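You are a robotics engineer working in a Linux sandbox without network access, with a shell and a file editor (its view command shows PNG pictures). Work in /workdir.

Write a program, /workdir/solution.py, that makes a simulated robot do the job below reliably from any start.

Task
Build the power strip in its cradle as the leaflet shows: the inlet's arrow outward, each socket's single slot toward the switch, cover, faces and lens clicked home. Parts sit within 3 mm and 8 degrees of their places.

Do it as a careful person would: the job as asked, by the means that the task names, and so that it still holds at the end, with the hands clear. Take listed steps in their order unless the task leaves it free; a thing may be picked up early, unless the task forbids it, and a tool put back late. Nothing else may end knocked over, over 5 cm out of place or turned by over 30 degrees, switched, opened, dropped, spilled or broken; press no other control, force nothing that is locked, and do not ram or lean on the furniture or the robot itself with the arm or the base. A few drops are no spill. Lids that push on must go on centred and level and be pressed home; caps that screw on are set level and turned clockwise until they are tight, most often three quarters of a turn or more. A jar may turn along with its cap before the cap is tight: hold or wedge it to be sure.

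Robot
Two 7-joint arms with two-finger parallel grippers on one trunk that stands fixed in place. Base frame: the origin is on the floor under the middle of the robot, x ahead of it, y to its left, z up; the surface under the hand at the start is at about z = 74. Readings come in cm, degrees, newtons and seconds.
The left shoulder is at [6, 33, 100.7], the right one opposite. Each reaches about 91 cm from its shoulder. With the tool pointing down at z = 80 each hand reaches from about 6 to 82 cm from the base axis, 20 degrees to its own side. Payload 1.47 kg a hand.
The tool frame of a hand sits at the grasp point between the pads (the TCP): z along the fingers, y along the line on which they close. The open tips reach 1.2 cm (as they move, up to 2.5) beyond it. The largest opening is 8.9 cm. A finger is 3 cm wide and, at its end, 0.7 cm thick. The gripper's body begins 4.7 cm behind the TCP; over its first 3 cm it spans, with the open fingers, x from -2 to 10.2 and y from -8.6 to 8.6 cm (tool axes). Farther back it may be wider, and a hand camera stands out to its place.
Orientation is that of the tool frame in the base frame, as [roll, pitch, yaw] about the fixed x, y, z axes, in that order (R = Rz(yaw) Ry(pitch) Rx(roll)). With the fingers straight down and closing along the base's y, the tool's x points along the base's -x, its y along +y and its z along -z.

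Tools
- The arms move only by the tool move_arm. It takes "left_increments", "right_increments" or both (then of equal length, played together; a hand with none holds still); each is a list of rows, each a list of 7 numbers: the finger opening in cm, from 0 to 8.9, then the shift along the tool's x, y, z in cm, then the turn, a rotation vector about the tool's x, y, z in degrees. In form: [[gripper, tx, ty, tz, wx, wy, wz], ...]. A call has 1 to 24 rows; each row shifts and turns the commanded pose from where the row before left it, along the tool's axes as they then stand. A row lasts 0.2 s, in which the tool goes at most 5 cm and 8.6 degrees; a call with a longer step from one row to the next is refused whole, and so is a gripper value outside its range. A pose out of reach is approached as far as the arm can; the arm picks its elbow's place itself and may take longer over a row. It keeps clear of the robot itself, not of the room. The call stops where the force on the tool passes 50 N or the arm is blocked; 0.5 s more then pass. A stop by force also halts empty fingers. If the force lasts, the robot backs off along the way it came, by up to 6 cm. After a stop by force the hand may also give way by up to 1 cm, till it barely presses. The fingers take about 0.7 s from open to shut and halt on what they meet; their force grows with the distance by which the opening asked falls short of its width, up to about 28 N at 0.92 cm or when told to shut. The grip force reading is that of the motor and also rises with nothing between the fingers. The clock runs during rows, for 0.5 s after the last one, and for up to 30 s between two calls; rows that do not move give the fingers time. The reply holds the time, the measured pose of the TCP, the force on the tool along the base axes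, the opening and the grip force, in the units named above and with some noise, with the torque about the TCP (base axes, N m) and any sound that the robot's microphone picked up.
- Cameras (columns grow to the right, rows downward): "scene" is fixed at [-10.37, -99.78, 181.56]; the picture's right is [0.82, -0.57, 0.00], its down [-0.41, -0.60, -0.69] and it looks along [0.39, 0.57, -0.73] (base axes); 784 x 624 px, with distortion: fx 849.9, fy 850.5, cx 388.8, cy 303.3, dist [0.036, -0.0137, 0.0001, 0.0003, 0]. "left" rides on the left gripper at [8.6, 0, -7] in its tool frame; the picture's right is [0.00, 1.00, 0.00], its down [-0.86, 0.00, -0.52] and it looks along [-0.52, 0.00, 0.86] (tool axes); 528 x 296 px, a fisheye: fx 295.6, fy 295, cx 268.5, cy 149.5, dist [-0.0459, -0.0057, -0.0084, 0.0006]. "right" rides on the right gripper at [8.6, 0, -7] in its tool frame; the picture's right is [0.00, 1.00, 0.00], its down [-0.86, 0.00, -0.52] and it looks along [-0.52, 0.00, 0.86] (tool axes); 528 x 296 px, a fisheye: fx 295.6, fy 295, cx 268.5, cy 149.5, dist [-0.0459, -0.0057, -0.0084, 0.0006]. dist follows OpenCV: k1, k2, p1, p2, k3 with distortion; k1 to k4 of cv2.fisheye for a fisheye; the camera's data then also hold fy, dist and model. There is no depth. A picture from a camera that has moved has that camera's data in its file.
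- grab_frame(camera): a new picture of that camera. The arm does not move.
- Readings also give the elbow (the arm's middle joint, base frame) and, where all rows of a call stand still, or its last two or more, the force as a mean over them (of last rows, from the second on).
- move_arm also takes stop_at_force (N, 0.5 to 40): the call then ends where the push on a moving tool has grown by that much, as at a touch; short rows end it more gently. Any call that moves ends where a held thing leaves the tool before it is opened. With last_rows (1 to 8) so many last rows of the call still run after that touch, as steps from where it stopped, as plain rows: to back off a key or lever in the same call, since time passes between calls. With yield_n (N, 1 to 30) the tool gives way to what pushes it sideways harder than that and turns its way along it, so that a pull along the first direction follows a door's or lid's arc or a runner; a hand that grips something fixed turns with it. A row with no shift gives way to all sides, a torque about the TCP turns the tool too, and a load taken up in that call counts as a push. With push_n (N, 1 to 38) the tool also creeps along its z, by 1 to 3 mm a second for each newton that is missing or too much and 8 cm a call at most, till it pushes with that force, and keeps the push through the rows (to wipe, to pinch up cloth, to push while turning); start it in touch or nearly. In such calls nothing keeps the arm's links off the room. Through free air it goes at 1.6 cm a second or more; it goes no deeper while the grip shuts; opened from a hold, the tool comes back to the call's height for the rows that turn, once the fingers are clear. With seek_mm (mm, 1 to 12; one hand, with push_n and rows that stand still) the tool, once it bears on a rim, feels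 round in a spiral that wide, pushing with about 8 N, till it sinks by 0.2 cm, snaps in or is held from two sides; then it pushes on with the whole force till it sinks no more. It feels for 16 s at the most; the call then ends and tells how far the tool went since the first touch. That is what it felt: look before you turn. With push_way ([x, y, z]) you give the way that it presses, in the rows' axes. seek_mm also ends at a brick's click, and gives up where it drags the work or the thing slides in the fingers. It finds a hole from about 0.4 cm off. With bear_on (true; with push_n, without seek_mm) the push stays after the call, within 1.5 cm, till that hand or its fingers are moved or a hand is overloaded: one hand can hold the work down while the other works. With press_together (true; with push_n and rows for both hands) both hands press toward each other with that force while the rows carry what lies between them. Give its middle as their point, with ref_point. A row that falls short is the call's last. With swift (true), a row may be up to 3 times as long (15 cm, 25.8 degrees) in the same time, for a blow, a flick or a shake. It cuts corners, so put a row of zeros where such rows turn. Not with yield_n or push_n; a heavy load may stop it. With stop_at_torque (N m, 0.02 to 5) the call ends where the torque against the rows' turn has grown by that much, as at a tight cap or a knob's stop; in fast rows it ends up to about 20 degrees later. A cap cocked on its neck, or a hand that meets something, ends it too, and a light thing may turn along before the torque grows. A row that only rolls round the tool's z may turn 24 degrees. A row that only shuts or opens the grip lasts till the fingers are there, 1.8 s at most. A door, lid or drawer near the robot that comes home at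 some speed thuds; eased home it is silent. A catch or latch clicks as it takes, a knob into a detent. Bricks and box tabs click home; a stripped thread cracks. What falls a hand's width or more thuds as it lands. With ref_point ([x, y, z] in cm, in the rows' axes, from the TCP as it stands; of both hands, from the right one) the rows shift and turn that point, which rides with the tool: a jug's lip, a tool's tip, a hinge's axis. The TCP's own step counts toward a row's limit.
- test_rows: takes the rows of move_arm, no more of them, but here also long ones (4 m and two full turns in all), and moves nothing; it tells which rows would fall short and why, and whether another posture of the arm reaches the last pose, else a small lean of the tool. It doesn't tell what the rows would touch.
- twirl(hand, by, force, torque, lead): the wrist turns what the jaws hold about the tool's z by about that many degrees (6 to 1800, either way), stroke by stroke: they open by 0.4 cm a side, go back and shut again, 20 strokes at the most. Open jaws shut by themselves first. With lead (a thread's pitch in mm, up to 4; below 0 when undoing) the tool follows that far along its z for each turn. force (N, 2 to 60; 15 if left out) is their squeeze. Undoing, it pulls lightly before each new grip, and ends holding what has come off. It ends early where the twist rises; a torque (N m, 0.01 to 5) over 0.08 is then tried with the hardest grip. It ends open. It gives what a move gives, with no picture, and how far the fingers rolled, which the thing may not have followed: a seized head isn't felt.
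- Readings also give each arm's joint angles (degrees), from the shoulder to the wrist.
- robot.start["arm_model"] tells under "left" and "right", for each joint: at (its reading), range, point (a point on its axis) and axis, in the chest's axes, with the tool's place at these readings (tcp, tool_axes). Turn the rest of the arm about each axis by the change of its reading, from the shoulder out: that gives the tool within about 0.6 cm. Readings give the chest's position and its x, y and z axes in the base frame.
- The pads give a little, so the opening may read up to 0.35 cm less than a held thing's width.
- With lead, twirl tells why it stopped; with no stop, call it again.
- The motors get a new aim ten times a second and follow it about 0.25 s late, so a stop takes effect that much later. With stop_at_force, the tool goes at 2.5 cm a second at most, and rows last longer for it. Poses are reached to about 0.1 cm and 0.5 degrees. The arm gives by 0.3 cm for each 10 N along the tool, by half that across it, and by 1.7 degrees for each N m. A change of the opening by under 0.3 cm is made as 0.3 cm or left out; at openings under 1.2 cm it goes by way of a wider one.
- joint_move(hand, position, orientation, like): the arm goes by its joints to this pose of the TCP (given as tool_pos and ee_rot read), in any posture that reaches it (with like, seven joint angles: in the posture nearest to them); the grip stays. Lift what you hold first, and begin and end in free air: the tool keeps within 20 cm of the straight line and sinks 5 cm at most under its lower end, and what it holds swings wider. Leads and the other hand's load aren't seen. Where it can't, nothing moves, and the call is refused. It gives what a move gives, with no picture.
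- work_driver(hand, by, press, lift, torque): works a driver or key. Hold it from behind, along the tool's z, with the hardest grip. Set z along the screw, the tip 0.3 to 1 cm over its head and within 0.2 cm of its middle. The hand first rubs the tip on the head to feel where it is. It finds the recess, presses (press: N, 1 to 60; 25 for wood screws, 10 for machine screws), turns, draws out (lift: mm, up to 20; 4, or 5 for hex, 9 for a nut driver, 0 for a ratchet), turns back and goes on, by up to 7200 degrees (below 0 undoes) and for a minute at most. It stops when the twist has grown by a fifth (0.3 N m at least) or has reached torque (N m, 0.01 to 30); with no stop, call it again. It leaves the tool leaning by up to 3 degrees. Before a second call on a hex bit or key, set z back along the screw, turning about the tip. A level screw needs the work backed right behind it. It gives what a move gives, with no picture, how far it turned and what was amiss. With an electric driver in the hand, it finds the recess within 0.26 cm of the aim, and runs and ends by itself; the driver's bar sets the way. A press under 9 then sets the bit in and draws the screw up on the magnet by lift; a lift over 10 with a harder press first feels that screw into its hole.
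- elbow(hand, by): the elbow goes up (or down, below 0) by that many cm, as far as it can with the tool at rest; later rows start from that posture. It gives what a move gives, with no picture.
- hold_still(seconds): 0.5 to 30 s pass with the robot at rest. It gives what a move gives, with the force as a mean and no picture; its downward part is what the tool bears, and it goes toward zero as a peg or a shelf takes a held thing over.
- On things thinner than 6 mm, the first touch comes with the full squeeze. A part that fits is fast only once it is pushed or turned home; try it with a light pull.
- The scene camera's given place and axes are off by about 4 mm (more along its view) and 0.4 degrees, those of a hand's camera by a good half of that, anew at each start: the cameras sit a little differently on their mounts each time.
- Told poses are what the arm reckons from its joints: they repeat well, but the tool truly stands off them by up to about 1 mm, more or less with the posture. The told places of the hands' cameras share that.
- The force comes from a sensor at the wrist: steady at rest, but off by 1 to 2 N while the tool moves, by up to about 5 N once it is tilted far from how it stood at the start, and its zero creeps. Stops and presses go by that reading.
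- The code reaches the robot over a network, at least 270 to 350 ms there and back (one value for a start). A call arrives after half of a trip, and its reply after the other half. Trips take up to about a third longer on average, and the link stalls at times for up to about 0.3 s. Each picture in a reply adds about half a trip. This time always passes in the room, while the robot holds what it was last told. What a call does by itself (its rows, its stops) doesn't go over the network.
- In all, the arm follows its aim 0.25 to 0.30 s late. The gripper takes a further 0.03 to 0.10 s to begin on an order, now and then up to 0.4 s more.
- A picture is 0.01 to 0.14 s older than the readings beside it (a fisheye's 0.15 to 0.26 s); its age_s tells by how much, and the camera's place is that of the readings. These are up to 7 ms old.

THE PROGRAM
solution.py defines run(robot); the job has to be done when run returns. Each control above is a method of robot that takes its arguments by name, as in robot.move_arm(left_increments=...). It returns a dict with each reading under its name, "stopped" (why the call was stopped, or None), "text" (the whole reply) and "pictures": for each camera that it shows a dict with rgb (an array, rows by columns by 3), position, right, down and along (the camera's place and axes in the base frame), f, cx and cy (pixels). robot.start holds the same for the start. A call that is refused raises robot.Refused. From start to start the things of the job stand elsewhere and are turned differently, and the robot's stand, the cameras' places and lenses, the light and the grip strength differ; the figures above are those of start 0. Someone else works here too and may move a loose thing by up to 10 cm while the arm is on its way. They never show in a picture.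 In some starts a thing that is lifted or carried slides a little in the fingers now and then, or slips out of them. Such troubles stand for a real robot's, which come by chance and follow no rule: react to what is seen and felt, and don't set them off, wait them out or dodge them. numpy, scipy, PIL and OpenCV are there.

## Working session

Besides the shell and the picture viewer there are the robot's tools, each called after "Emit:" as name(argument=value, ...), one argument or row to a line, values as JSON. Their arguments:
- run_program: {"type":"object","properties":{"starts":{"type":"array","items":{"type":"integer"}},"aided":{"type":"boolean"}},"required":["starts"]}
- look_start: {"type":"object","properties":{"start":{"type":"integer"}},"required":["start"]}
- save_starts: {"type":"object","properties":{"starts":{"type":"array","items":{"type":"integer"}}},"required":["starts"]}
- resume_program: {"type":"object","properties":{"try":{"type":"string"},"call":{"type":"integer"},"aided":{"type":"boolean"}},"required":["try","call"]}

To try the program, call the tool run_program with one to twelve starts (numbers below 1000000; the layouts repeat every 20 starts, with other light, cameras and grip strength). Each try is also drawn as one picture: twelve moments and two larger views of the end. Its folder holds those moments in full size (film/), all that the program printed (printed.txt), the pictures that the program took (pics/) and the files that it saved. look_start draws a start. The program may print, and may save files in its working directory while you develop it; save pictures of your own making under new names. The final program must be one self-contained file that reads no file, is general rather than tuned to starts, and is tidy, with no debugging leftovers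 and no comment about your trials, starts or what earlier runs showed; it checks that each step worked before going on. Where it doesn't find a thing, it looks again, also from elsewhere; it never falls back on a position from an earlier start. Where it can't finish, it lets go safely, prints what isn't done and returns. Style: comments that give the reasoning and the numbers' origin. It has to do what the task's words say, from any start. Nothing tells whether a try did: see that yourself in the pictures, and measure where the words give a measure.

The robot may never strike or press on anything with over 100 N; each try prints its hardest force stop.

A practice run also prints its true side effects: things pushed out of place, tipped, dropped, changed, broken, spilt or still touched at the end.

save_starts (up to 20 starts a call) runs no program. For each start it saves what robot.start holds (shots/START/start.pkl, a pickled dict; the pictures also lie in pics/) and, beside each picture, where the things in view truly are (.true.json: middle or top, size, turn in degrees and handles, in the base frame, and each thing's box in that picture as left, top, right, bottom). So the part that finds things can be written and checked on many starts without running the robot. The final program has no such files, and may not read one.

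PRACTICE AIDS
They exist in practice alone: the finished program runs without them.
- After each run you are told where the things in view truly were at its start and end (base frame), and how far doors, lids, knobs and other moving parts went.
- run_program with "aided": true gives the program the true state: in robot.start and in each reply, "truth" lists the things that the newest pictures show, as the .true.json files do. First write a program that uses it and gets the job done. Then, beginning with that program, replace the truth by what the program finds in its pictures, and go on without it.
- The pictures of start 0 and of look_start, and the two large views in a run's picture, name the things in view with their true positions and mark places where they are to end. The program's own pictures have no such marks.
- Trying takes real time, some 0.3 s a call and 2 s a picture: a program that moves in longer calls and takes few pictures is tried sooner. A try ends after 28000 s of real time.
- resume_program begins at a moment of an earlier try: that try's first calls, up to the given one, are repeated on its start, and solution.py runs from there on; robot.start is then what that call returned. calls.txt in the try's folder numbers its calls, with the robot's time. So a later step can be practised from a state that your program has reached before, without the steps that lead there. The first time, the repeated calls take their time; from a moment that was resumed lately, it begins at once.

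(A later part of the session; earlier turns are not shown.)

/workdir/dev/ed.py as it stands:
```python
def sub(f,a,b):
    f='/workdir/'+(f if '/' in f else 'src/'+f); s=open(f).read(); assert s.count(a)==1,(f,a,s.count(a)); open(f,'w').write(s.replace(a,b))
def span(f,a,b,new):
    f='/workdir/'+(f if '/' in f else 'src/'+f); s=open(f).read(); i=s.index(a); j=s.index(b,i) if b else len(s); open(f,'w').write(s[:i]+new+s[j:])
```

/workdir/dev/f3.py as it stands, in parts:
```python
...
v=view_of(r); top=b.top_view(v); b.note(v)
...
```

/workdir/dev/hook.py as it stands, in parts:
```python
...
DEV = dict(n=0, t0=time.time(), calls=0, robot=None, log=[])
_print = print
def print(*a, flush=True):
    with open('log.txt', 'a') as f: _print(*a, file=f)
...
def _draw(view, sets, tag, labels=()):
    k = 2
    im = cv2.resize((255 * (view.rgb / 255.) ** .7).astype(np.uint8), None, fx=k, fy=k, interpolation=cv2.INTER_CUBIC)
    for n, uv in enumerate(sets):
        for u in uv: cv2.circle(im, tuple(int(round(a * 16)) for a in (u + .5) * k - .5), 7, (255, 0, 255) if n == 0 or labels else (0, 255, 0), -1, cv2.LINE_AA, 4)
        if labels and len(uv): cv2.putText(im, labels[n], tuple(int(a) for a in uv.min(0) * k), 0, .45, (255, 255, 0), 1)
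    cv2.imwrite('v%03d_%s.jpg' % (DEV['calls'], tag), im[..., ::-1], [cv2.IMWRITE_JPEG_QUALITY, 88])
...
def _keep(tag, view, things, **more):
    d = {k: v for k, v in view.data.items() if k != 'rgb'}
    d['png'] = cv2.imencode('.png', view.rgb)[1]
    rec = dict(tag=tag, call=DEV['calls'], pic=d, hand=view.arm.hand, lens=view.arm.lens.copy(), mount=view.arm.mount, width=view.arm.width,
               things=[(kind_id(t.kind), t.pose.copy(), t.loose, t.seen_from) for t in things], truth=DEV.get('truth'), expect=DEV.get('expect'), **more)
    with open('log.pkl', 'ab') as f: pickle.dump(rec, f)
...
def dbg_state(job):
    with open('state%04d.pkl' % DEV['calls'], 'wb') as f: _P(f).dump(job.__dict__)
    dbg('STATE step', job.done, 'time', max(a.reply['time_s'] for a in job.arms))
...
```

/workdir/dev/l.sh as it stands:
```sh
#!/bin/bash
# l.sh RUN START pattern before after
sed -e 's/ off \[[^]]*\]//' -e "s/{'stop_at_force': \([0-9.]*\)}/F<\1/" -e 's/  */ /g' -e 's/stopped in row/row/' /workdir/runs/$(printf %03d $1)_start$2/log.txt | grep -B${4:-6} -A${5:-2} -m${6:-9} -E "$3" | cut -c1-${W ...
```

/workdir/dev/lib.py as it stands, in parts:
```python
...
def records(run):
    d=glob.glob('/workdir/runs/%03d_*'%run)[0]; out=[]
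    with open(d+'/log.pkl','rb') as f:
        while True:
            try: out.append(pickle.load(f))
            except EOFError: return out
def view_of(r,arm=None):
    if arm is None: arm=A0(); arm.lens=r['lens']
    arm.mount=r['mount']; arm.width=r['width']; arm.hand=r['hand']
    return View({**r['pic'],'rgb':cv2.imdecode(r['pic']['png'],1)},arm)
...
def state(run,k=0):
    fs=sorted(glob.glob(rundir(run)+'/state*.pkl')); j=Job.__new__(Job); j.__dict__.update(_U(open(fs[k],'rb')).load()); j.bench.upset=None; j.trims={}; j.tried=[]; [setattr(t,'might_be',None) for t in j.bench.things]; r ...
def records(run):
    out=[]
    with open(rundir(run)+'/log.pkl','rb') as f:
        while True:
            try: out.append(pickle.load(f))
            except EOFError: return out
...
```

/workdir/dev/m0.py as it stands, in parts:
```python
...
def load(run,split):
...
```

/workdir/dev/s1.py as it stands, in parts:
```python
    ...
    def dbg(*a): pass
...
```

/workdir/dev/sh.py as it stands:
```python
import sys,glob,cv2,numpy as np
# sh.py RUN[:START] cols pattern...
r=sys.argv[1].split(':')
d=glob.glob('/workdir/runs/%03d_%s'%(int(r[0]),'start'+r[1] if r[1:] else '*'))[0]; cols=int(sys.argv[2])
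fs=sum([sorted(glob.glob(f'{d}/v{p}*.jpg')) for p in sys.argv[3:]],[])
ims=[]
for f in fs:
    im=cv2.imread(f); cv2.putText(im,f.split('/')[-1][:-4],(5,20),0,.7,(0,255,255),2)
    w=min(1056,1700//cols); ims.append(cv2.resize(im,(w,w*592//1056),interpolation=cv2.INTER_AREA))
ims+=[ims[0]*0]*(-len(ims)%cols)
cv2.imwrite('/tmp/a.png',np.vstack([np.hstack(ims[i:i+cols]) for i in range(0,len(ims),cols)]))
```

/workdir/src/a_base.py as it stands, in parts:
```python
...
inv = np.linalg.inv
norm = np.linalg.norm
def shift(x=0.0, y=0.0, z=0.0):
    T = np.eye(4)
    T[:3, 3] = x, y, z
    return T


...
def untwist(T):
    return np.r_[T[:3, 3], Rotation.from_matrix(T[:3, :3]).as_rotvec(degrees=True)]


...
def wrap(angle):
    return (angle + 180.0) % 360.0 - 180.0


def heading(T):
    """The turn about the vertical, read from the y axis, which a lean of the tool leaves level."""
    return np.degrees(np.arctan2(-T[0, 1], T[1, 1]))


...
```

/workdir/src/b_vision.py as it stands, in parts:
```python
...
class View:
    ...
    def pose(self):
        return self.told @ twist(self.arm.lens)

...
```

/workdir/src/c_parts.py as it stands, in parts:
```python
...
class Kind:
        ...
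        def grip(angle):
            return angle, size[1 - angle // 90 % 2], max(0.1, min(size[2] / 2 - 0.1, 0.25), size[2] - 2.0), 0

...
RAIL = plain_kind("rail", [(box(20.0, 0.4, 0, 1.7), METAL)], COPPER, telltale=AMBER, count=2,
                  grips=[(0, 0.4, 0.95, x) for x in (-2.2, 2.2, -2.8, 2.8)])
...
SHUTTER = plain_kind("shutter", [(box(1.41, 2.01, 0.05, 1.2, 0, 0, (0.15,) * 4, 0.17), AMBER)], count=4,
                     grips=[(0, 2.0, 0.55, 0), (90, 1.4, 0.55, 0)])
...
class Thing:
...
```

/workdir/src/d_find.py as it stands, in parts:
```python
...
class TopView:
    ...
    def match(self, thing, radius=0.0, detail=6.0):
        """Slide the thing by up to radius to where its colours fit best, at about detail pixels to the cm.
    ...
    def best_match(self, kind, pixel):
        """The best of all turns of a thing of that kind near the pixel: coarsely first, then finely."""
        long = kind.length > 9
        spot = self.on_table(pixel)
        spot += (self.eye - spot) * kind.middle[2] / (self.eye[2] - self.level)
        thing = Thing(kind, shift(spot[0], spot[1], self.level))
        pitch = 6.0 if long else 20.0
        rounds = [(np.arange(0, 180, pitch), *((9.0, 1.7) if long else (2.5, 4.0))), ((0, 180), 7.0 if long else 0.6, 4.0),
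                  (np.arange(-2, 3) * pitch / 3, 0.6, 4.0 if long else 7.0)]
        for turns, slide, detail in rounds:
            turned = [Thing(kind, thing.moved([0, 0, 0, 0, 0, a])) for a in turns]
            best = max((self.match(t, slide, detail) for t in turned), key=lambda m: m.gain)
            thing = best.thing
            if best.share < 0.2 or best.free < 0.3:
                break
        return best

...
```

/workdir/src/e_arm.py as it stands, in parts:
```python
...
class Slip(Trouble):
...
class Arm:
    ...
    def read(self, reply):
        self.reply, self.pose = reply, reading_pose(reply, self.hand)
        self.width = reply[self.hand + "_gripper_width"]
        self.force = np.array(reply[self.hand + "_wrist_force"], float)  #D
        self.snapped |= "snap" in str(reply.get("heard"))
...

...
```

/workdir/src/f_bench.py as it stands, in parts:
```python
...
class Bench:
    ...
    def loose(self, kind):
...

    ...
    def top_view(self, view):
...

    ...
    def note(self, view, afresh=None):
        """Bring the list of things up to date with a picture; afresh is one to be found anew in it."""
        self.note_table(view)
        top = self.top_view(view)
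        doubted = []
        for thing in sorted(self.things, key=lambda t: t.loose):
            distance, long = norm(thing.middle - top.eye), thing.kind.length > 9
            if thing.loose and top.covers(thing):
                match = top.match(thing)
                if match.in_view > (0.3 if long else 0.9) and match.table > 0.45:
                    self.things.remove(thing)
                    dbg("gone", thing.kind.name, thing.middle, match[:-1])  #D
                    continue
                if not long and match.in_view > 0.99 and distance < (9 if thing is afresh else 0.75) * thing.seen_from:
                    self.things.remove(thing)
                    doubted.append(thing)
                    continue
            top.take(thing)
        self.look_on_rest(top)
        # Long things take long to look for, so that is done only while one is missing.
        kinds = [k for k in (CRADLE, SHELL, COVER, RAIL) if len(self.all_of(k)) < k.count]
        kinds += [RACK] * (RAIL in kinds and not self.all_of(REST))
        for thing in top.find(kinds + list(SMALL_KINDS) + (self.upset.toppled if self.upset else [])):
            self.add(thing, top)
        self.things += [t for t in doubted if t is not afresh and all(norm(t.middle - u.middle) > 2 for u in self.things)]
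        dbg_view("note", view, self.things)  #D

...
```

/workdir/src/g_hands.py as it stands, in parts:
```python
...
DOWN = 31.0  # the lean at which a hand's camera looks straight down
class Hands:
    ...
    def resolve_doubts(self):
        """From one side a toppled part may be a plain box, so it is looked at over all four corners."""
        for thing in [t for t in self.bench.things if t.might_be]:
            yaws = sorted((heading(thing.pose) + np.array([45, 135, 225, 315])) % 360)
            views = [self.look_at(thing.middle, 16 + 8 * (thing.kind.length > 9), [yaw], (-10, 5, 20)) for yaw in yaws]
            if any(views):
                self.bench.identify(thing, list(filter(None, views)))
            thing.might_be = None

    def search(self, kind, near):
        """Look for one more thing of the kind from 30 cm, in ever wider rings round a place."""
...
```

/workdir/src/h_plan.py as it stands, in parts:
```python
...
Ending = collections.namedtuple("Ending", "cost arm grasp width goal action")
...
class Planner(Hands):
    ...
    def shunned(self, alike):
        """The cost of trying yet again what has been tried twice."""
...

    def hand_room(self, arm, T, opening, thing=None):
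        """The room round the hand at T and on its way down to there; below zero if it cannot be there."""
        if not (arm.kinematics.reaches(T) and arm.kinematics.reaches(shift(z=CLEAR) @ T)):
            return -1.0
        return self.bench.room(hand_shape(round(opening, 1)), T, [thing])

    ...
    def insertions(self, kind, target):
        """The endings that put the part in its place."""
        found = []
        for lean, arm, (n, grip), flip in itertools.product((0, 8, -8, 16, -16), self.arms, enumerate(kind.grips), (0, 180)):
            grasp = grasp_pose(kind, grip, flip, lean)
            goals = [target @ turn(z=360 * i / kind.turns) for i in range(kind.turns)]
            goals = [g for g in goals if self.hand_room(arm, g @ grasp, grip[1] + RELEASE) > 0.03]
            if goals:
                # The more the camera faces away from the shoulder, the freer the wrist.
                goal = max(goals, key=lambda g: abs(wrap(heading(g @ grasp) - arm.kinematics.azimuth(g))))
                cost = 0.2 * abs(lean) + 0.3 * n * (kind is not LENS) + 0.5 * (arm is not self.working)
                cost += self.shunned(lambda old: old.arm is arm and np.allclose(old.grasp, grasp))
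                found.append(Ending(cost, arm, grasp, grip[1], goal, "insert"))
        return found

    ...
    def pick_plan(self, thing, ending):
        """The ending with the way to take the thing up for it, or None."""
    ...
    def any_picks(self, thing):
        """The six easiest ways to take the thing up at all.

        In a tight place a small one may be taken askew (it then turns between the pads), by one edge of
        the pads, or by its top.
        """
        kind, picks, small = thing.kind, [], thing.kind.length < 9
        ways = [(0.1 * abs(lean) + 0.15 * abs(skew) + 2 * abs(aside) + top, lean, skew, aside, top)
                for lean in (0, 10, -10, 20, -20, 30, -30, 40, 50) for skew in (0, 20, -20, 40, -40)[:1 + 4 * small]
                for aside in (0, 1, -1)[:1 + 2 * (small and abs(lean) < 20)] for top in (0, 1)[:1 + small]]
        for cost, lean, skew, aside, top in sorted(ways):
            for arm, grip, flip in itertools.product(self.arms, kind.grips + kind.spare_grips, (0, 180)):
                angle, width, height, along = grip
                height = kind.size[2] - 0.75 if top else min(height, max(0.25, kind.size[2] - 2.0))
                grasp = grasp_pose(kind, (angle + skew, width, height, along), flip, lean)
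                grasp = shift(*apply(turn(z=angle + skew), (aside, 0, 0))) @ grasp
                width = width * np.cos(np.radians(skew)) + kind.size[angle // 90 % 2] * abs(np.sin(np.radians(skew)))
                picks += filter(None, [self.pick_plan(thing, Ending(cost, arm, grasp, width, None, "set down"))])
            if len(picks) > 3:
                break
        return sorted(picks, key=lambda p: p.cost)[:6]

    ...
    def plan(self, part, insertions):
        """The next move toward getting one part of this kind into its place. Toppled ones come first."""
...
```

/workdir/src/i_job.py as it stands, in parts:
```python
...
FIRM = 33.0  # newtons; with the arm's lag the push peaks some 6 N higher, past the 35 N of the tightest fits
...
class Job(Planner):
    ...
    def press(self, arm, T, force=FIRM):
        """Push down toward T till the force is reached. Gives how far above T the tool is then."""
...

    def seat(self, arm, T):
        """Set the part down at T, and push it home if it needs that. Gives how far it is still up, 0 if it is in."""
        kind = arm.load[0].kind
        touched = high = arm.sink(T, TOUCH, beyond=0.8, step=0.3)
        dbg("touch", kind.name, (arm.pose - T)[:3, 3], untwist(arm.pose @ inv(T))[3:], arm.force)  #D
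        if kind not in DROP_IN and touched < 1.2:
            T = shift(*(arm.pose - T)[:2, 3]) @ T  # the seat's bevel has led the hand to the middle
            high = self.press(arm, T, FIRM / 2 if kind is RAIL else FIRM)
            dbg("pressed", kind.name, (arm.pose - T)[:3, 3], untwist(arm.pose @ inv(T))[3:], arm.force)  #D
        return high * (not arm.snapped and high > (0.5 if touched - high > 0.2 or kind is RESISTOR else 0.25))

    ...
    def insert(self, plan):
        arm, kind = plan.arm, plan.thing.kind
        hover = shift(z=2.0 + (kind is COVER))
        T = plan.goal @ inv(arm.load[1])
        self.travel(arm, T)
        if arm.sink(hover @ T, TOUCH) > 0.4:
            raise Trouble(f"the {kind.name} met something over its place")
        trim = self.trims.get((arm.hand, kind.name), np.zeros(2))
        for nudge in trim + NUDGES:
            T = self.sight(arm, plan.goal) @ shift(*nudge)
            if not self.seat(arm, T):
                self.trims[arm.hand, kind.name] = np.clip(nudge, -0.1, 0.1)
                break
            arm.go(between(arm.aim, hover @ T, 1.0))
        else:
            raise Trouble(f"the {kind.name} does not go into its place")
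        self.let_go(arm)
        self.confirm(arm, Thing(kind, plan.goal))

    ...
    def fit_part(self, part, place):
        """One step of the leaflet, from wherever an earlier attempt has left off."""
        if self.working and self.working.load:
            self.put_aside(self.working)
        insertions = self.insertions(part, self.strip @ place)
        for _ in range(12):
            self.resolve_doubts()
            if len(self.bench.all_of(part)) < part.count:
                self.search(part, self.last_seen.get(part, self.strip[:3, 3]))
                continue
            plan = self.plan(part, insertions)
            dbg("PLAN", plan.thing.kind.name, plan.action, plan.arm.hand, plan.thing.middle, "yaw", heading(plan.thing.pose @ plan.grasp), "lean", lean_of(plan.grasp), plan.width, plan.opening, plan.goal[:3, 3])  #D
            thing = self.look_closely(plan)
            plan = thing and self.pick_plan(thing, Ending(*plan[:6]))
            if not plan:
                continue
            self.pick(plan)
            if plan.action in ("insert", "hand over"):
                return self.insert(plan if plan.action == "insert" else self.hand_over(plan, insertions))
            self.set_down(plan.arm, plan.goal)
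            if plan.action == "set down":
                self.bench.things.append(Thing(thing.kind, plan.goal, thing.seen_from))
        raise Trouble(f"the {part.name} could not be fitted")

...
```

View /tmp/a.png

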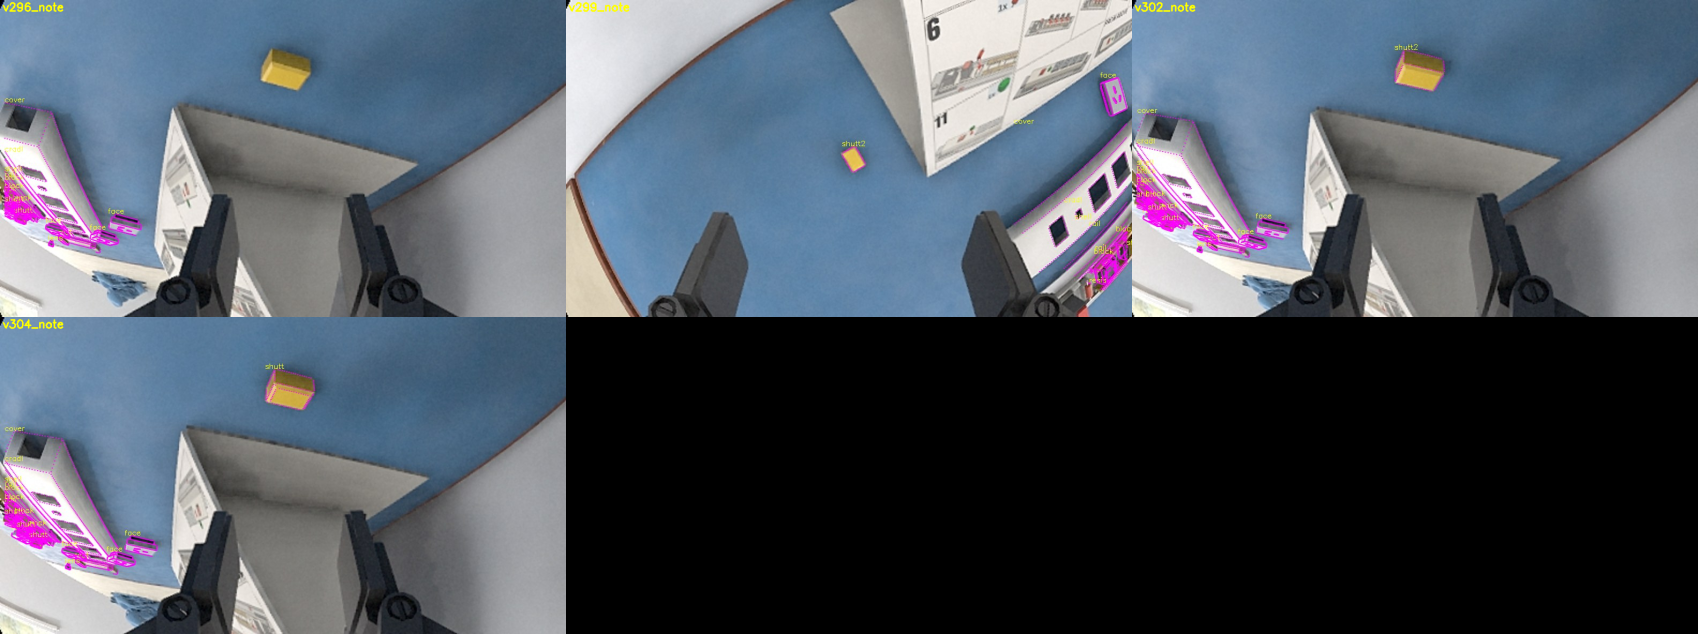

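```bash
cd /workdir && cat dev/f3.py; OMP_NUM_THREADS=1 python3 dev/f3.py 22:31 296 SHUTTER 81.1 20.5 2>&1 | tail; W=230 dev/l.sh 22 31 '\[296\]' 0 3 3
```

```text
# f3.py RUN:START call partname : replay one note with a part upset
exec(open('/workdir/dev/lib.py').read())
run=rs(sys.argv[1]); call=int(sys.argv[2]); part=KINDS[sys.argv[3]]
R=records(run); r=[r for r in R if r['call']==call and r['tag']=='note'][0]
prev=[q for q in R if q['call']<call and q['tag'] in('note','strip')][-1]
j=state(run,-1); b=j.bench; b.things=things_of(prev); b.upset=part
if sys.argv[4:]: b.things.remove(min(b.loose(part),key=lambda t:norm(t.middle[:2]-np.array(list(map(float,sys.argv[4:6]))))))
_bm=TopView.best_match
def bm(s,kind,pixel,*a):
    m=_bm(s,kind,pixel,*a)
    if kind.part is part: print('   ',kind_id(kind),s.on_table(pixel)[:2],m.thing.middle,round(heading(m.thing.pose)),np.round(m[:-1],2))
    return m
TopView.best_match=bm
def dbg_find(view,thing,best,edges): print('  FIND',thing.kind.name,thing.middle,len(edges),edges.mean().round(2))
v=view_of(r); top=b.top_view(v); b.note(v)
sheet([cv2.resize(PAL[top.labels],(660,660),interpolation=0)],1)
print([(t.kind.name,t.middle) for t in b.all_of(part)])
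Traceback (most recent call last):
  File "/workdir/dev/f3.py", line 3, in <module>
    run=rs(sys.argv[1]); call=int(sys.argv[2]); part=KINDS[sys.argv[3]]
                                                     ~~~~~^^^^^^^^^^^^^
KeyError: 'SHUTTER'
```

```bash
cd /workdir && OMP_NUM_THREADS=1 python3 dev/f3.py 22:31 296 shutter 81.1 20.5 2>&1 | tail; python3 - <<'E'
exec(open('/workdir/dev/lib.py').read())
R=records((22,31)); r=[r for r in R if r['call']==296][0]; v=view_of(r); print(v.pose[:3,3])
j=state((22,31),-1)
for t in j.bench.loose(SHUTTER): print(t.middle,heading(t.pose),t.seen_from)
b=j.bench; top=b.top_view(v); t=b.loose(SHUTTER)[0]; print(top.match(t)[:-1])
def dbg_find(view,thing,best,edges): print('  FIND',thing.kind.name,thing.middle,heading(thing.pose),len(edges),edges.mean().round(2),best[:-1])
b.note(v,t); print(b.loose(SHUTTER))
E
```

```text
    shutter [81.27 19.99] [81.02 20.57 74.65] 127 [3.6  0.68 0.08 1.   1.  ]
    toppled shutter 0 [81.27 19.99] [80.84 20.64 74.73] 93 [4.32 0.81 0.02 1.   1.  ]
    toppled shutter 1 [81.27 19.99] [80.78 21.01 75.03] 73 [3.08 0.6  0.13 1.   1.  ]
    toppled shutter 2 [81.27 19.99] [81.04 20.52 74.6 ] 140 [3.57 0.65 0.14 1.   0.98]
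  FIND toppled shutter [81.01 20.67 74.73] 117 0.63
[('shutter', array([ 51.77, -16.33,  77.4 ])), ('shutter', array([ 51.78, -11.13,  77.4 ])), ('toppled shutter', array([81.01, 20.67, 74.73]))]
[76.72 30.72 85.66]
[81.17 20.5  74.65] 93.31203963985767 50.09618086897747
(np.float64(3.9366514675632875), np.float64(0.7362869198312236), np.float64(0.08016877637130802), np.float64(1.0), np.float64(1.0))
  FIND shutter [81.08 20.71 74.65] 114.28710457179662 114 0.34 (np.float64(3.59825735453909), np.float64(0.6816239316239316), np.float64(0.0811965811965812), np.float64(1.0), np.float64(1.0))
[]
```

```bash
cd /workdir && cat > dev/sl.py <<'E'
# where did the real slips happen?
import re,glob,sys,numpy as np
for d in sorted(glob.glob('/workdir/runs/*')):
    if int(d.split('/')[-1][:3])<int(sys.argv[1]): continue
    L=open(d+'/log.txt').read().split('\n')
    for i,l in enumerate(L):
        if 'TROUBLE' in l and 'slipped' in l:
            k=max(n for n in range(i) if ' held ' in L[n]); p=max(n for n in range(i) if 'PLAN' in L[n])
            v=re.findall(r'\[([-\d. ]+)\]',L[p]); a,g=np.array(v[1].split(),float),np.array(v[-1].split(),float)
            mv=[x for x in L[k:i] if x.startswith('    .')]
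            at=np.array(re.search(r'\[([-\d. ]+)\]',mv[-1])[1].split(),float)
            print(d[-11:],l.split('the ')[1][:12].ljust(12),'rows',[x.split()[2] for x in mv],re.findall(r'row (\d+)',mv[-1]),'from pick %.0f to goal %.0f'%(np.linalg.norm((at-a)[:2]),np.linalg.norm((at-g)[:2])),(at-g)[:2].round())
E
python3 dev/sl.py 15
```

```text
Traceback (most recent call last):
  File "/workdir/dev/sl.py", line 5, in <module>
    L=open(d+'/log.txt').read().split('\n')
      ~~~~^^^^^^^^^^^^^^
FileNotFoundError: [Errno 2] No such file or directory: '/workdir/runs/015_start0/log.txt'
```

```bash
cd /workdir && python3 dev/sl.py 17 2>&1 | tail -30; du -sh runs | tail -1; df -h /workdir | tail -1
```

```text
/018_start8 shell slippe rows ['3'] ['3'] from pick 4 to goal 13 [-13.   3.]
019_start14 resistor sli rows ['12'] ['5'] from pick 15 to goal 15 [-3. 14.]
019_start14 cover slippe rows ['3'] ['3'] from pick 0 to goal 14 [12. -8.]
019_start15 socket face  rows ['3'] ['3'] from pick 0 to goal 41 [ -0. -41.]
/019_start8 rail slipped rows ['3'] ['3'] from pick 2 to goal 35 [-11. -33.]
020_start17 shell slippe rows ['3'] ['3'] from pick 0 to goal 13 [-13.  -2.]
021_start17 shutter slip rows ['20'] ['8'] from pick 10 to goal 30 [-5. 30.]
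021_start17 toppled shut rows ['24'] ['11'] from pick 4 to goal 5 [-4. -2.]
021_start17 toppled shut rows ['15'] ['15'] from pick 7 to goal 3 [-2.  2.]
021_start17 cover slippe rows ['3'] ['3'] from pick 2 to goal 12 [12.  1.]
021_start18 shutter slip rows ['16'] ['9'] from pick 34 to goal 30 [ 2. 30.]
021_start19 switch slipp rows ['24'] ['19'] from pick 20 to goal 6 [-2.  6.]
021_start19 shutter slip rows ['12'] ['6'] from pick 22 to goal 27 [ 2. 27.]
021_start19 shutter slip rows ['12'] ['12'] from pick 37 to goal 1 [1. 1.]
021_start25 shell slippe rows ['3'] ['3'] from pick 0 to goal 13 [-12.  -4.]
021_start25 cover slippe rows ['3'] ['3'] from pick 0 to goal 14 [14. -1.]
021_start25 socket face  rows ['22'] ['4'] from pick 4 to goal 23 [-14. -19.]
021_start28 inlet slippe rows ['24'] ['4'] from pick 9 to goal 15 [15.  3.]
021_start29 shutter slip rows ['12'] ['10'] from pick 32 to goal 7 [2. 7.]
021_start29 socket face  rows ['24'] ['11'] from pick 14 to goal 37 [  8. -36.]
022_start27 resistor sli rows ['3'] ['3'] from pick 0 to goal 26 [14. 22.]
022_start32 shutter slip rows ['18'] ['4'] from pick 8 to goal 29 [12. 27.]
022_start35 shutter slip rows ['16'] ['16'] from pick 54 to goal 0 [-0.  0.]
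4.2G	runs
/dev/vda        252G  5.8G   76G   8% /
```

```bash
cd /workdir && grep -E 'PLAN|TROUBLE|IDENT|STATE' runs/022_start35/log.txt | awk '/STATE step 10/,/STATE step 12/' | cut -c1-170; python3 dev/sh.py 22:35 3 258 $(ls runs/022_start35/ | grep -E '^v2(5[9]|[6-9].)_note' | head -5 | cut -c2-4) >/dev/null
```

```text
[250] STATE step 10 time 540.9
[250] PLAN shutter insert left [33.   36.98 74.67] yaw 83.78 lean -0.0 2.0 3.8 [ 41.82 -16.42  76.79]
[258] TROUBLE the shutter slipped out of the fingers
[281] IDENTIFY 4 ['toppled shutter 2 166: 170', 'shutter 166: 157', 'toppled shutter 2 -105: -1']
[281] PLAN toppled shutter tip right [ 31.61 -12.79  74.62] yaw 165.66 lean -13.0 2.01 3.81 [44.45 19.67 74.69]
[313] IDENTIFY 3 ['shutter 15: 130', 'toppled shutter 2 15: 110', 'toppled shutter 2 105: 4']
[332] IDENTIFY 4 ['toppled shutter 0 145: 162', 'toppled shutter 0 -36: 117', 'shutter 146: -6']
[332] PLAN toppled shutter tip right [43.78 20.05 74.75] yaw 144.55 lean -13.0 2.01 3.81 [44.68 27.98 74.6 ]
[369] IDENTIFY 4 ['shutter -2: 232', 'toppled shutter 2 -2: 165', 'toppled shutter 2 88: 6']
[369] PLAN shutter insert left [67.58 25.46 74.67] yaw 26.97 lean -0.0 2.0 3.8 [ 41.82 -16.42  76.79]
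[385] IDENTIFY 3 ['shutter 26: 176', 'toppled shutter 2 27: 128', 'toppled shutter 2 117: 5']
[385] PLAN shutter insert left [55.71 22.77 74.67] yaw 154.78 lean -0.0 2.0 3.8 [ 41.82 -16.42  76.79]
[403] IDENTIFY 4 ['shutter 155: 230', 'toppled shutter 2 155: 161', 'toppled shutter 2 -117: 11']
[403] PLAN shutter insert left [43.8  27.93 74.67] yaw 178.28 lean -0.0 2.0 3.8 [ 41.82 -16.42  76.79]
[419] STATE step 11 time 918.4
[419] PLAN shutter insert left [67.59 25.45 74.67] yaw 26.48 lean -0.0 2.0 3.8 [ 41.83 -11.22  76.79]
[434] STATE step 12 time 951.3
```

View /tmp/a.png

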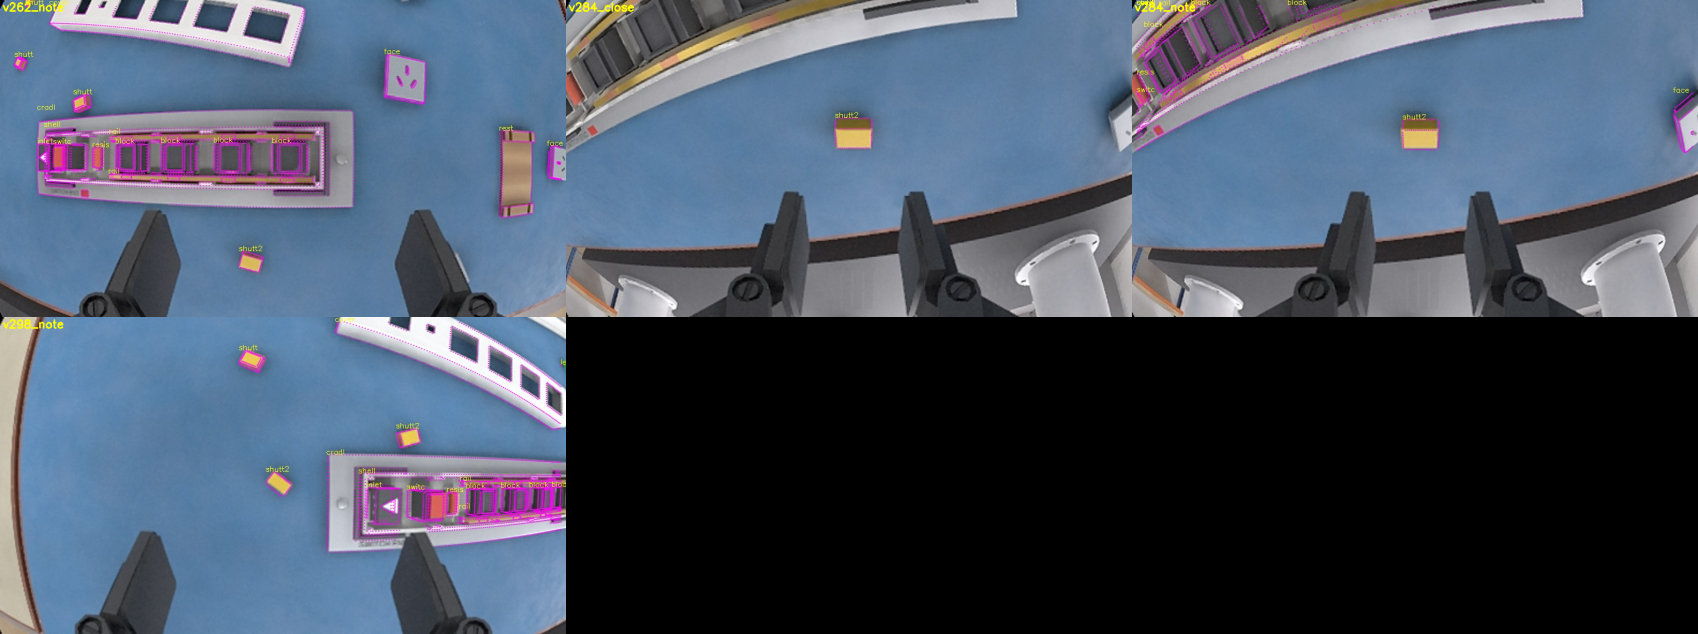

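```bash
cd /workdir && python3 - <<'E'
exec(open('dev/ed.py').read())
sub('f_bench.py','''        self.things += [t for t in doubted if t is not afresh and all(norm(t.middle - u.middle) > 2 for u in self.things)]
''','''        for old in doubted:
            new = min(self.things, key=lambda t: norm(t.middle - old.middle), default=None)
            if new is None or norm(new.middle - old.middle) > 2:
                self.things.append(old)
            elif new.kind is old.kind and norm(new.middle - old.middle) < 0.6:
                new.might_be = old.might_be
''')
sub('d_find.py','''self.match(t, slide, detail) for t''','''self.match(t, slide, detail * max(1, 3.5 / kind.length)) for t''')
sub('g_hands.py','''            thing.might_be = None
''','''            thing.might_be, thing.seen_from = None, 0.0  # if out of reach, it is taken for what it seems
''')
sub('i_job.py','''Thing(thing.kind, plan.goal, thing.seen_from))''','''Thing(thing.kind, plan.goal, np.inf))  # to be found anew''')
sub('h_plan.py','''                picks += filter(None, [self.pick_plan(thing, Ending(cost, arm, grasp, width, None, "set down"))])
''','''                ending = Ending(cost + self.shunned_grasp(arm, grasp), arm, grasp, width, None, "set down")
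                picks += filter(None, [self.pick_plan(thing, ending)])
''')
sub('h_plan.py','''                cost += self.shunned(lambda old: old.arm is arm and np.allclose(old.grasp, grasp))
                found.append(Ending(cost, arm, grasp, grip[1], goal, "insert"))
''','''                found.append(Ending(cost + self.shunned_grasp(arm, grasp), arm, grasp, grip[1], goal, "insert"))
''')
sub('h_plan.py','''    def hand_room(''','''    def shunned_grasp(self, arm, grasp):
        return self.shunned(lambda old: old.arm is arm and np.allclose(old.grasp, grasp))

    def hand_room(''')
sub('h_plan.py','''            if len(picks) > 3:
''','''            if sum(p.cost < cost + 3.5 for p in picks) > 3:
''')
sub('i_job.py','''            high = self.press(arm, T, FIRM / 2 if kind is RAIL else FIRM)
''','''            if touched > 0.5: dbg("rim", kind.name, touched, self.press(arm, T, 18.0))  #D
            high = self.press(arm, T, FIRM / 2 if kind is RAIL else FIRM)
''')
sub('i_job.py','''                self.trims[arm.hand, kind.name] = np.clip(nudge, -0.1, 0.1)
''','''                dbg("seated", kind.name, arm.hand, untwist(shift(*nudge) @ inv(T) @ arm.pose), nudge, wrap(heading(T) - heading(self.strip)))  #D
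                self.trims[arm.hand, kind.name] = np.clip(nudge, -0.1, 0.1)
''')
E
cat >> dev/hook.py <<'E'

# ---- simulated slips: open the fingers late in the carry
DEV_DROP = None   # function (seed, step) -> rows before the end, or None
DEV_RECORD = False
_play = Arm.play
_insert = Job.insert
def _insert2(job, plan):
    seed = DEV.setdefault('seed', int(abs(job.strip[0, 3]) * 1000 + abs(job.strip[1, 3]) * 1000))
    DEV['drop'] = None
    if DEV_DROP and DEV.get('dropped') != job.done:
        DEV['drop'] = DEV_DROP(np.random.default_rng([seed, job.done]), job.done, seed); DEV['dropped'] = job.done; DEV['goal'] = plan.goal
    return _insert(job, plan)
Job.insert = _insert2
def _play2(arm, poses, **options):
    k = DEV.get('drop')
    if k is None or not arm.load or options or norm((poses[-1] @ arm.load[1] - DEV['goal'])[:2, 3]) > .5: return _play(arm, poses, **options)
    DEV['drop'] = None
    if len(poses) > 24: _play(arm, poses[:-12]); poses = poses[-12:]
    steps = [untwist(inv(a) @ b) for a, b in zip([arm.aim] + poses, poses)]
    wide = arm.width + 1.0
    rows = [[float(v) for v in (arm.opening if i < len(steps) - 1 - k else wide, *s)] for i, s in enumerate(steps)]
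    arm.read(arm.robot.move_arm(**{arm.hand + '_increments': rows})); arm.aim = arm.pose; arm.opening = wide
    (thing, held), arm.load = arm.load, None
    dbg('DROPPED', thing.kind.name, k, (arm.pose @ held)[:3, 3]); DEV['lost'] = thing.kind.part, (arm.pose @ held)[:3, 3]
    raise Slip(thing.kind, (arm.pose @ held)[:3, 3])
Arm.play = _play2
_look_at = Hands.look_at
class _Lost(BaseException): pass
_search = Hands.search
def _search2(job, kind, near):
    DEV['looks'] = 0
    try: return _search(job, kind, near)
    finally: DEV['looks'] = None
def _look_at2(job, point, distance, yaws, leans):
    if DEV_RECORD and DEV.get('looks') is not None and distance >= 30:
        DEV['looks'] += 1
        if DEV['looks'] > 3 and DEV.get('lost'):
            kind, where = DEV['lost']; p = np.array([where[0], where[1], job.bench.level + 2]); dbg_state(job)
            for d, yaw, leans in [(26, 180, (DOWN, 15)), (26, 90, (DOWN, 15))] + [(20, y, (5, 20)) for y in (45, 135, 225, 315)]:
                v = _look_at(job, p, d, [yaw], leans)
                if v: _keep('stray', v, job.bench.things, kind=kind.name, where=where); _draw(v, [], 'stray')
            dbg('LOST', kind.name, where, [(u['name'], u['centre'], u['yaw'], u['tilt']) for u in DEV.get('truth') or [] if u.get('tilt', 0) > 3])
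            raise _Lost()
    return _look_at(job, point, distance, yaws, leans)
Hands.search = _search2; Hands.look_at = _look_at2
_run2 = run
def run(robot):
    try: _run2(robot)
    except _Lost: _print('LOST', DEV['job'].done, DEV['lost'][0].name, [l.split('DROPPED ')[1][:16] for l in open('log.txt') if 'DROPPED' in l])
E
./mk.sh 'DEV_RECORD=True; DEV_DROP=lambda rng,step,seed: int(rng.integers(0,3)) if step>=(3,4,5,6,8,10,12,15,17,19,10,15)[seed%12] and step!=14 else None'; OMP_NUM_THREADS=1 python3 dev/s1.py 22 | cut -c1-160 | grep -v '\[\]$'
```

```text
2108 solution.py
(22, 31) 10s stands 1: ['contact block x5 [array([47., 19.]), array([39., 36.]), array([63., 28.]), array([54., 34.]), array([ 68., -13.])]']
(22, 36) 24s stands 1: ['contact block x5 [array([49., 33.]), array([70.,  4.]), array([47., 21.]), array([47., 14.]), array([ 67., -22.])]', 'miss resistor [82
(22, 37) 9s stands 1: ['yaw shutter -10']
(22, 39) 12s stands 1: ['yaw shutter -166']
(22, 45) 7s stands 1: ['yaw inlet -180']
```

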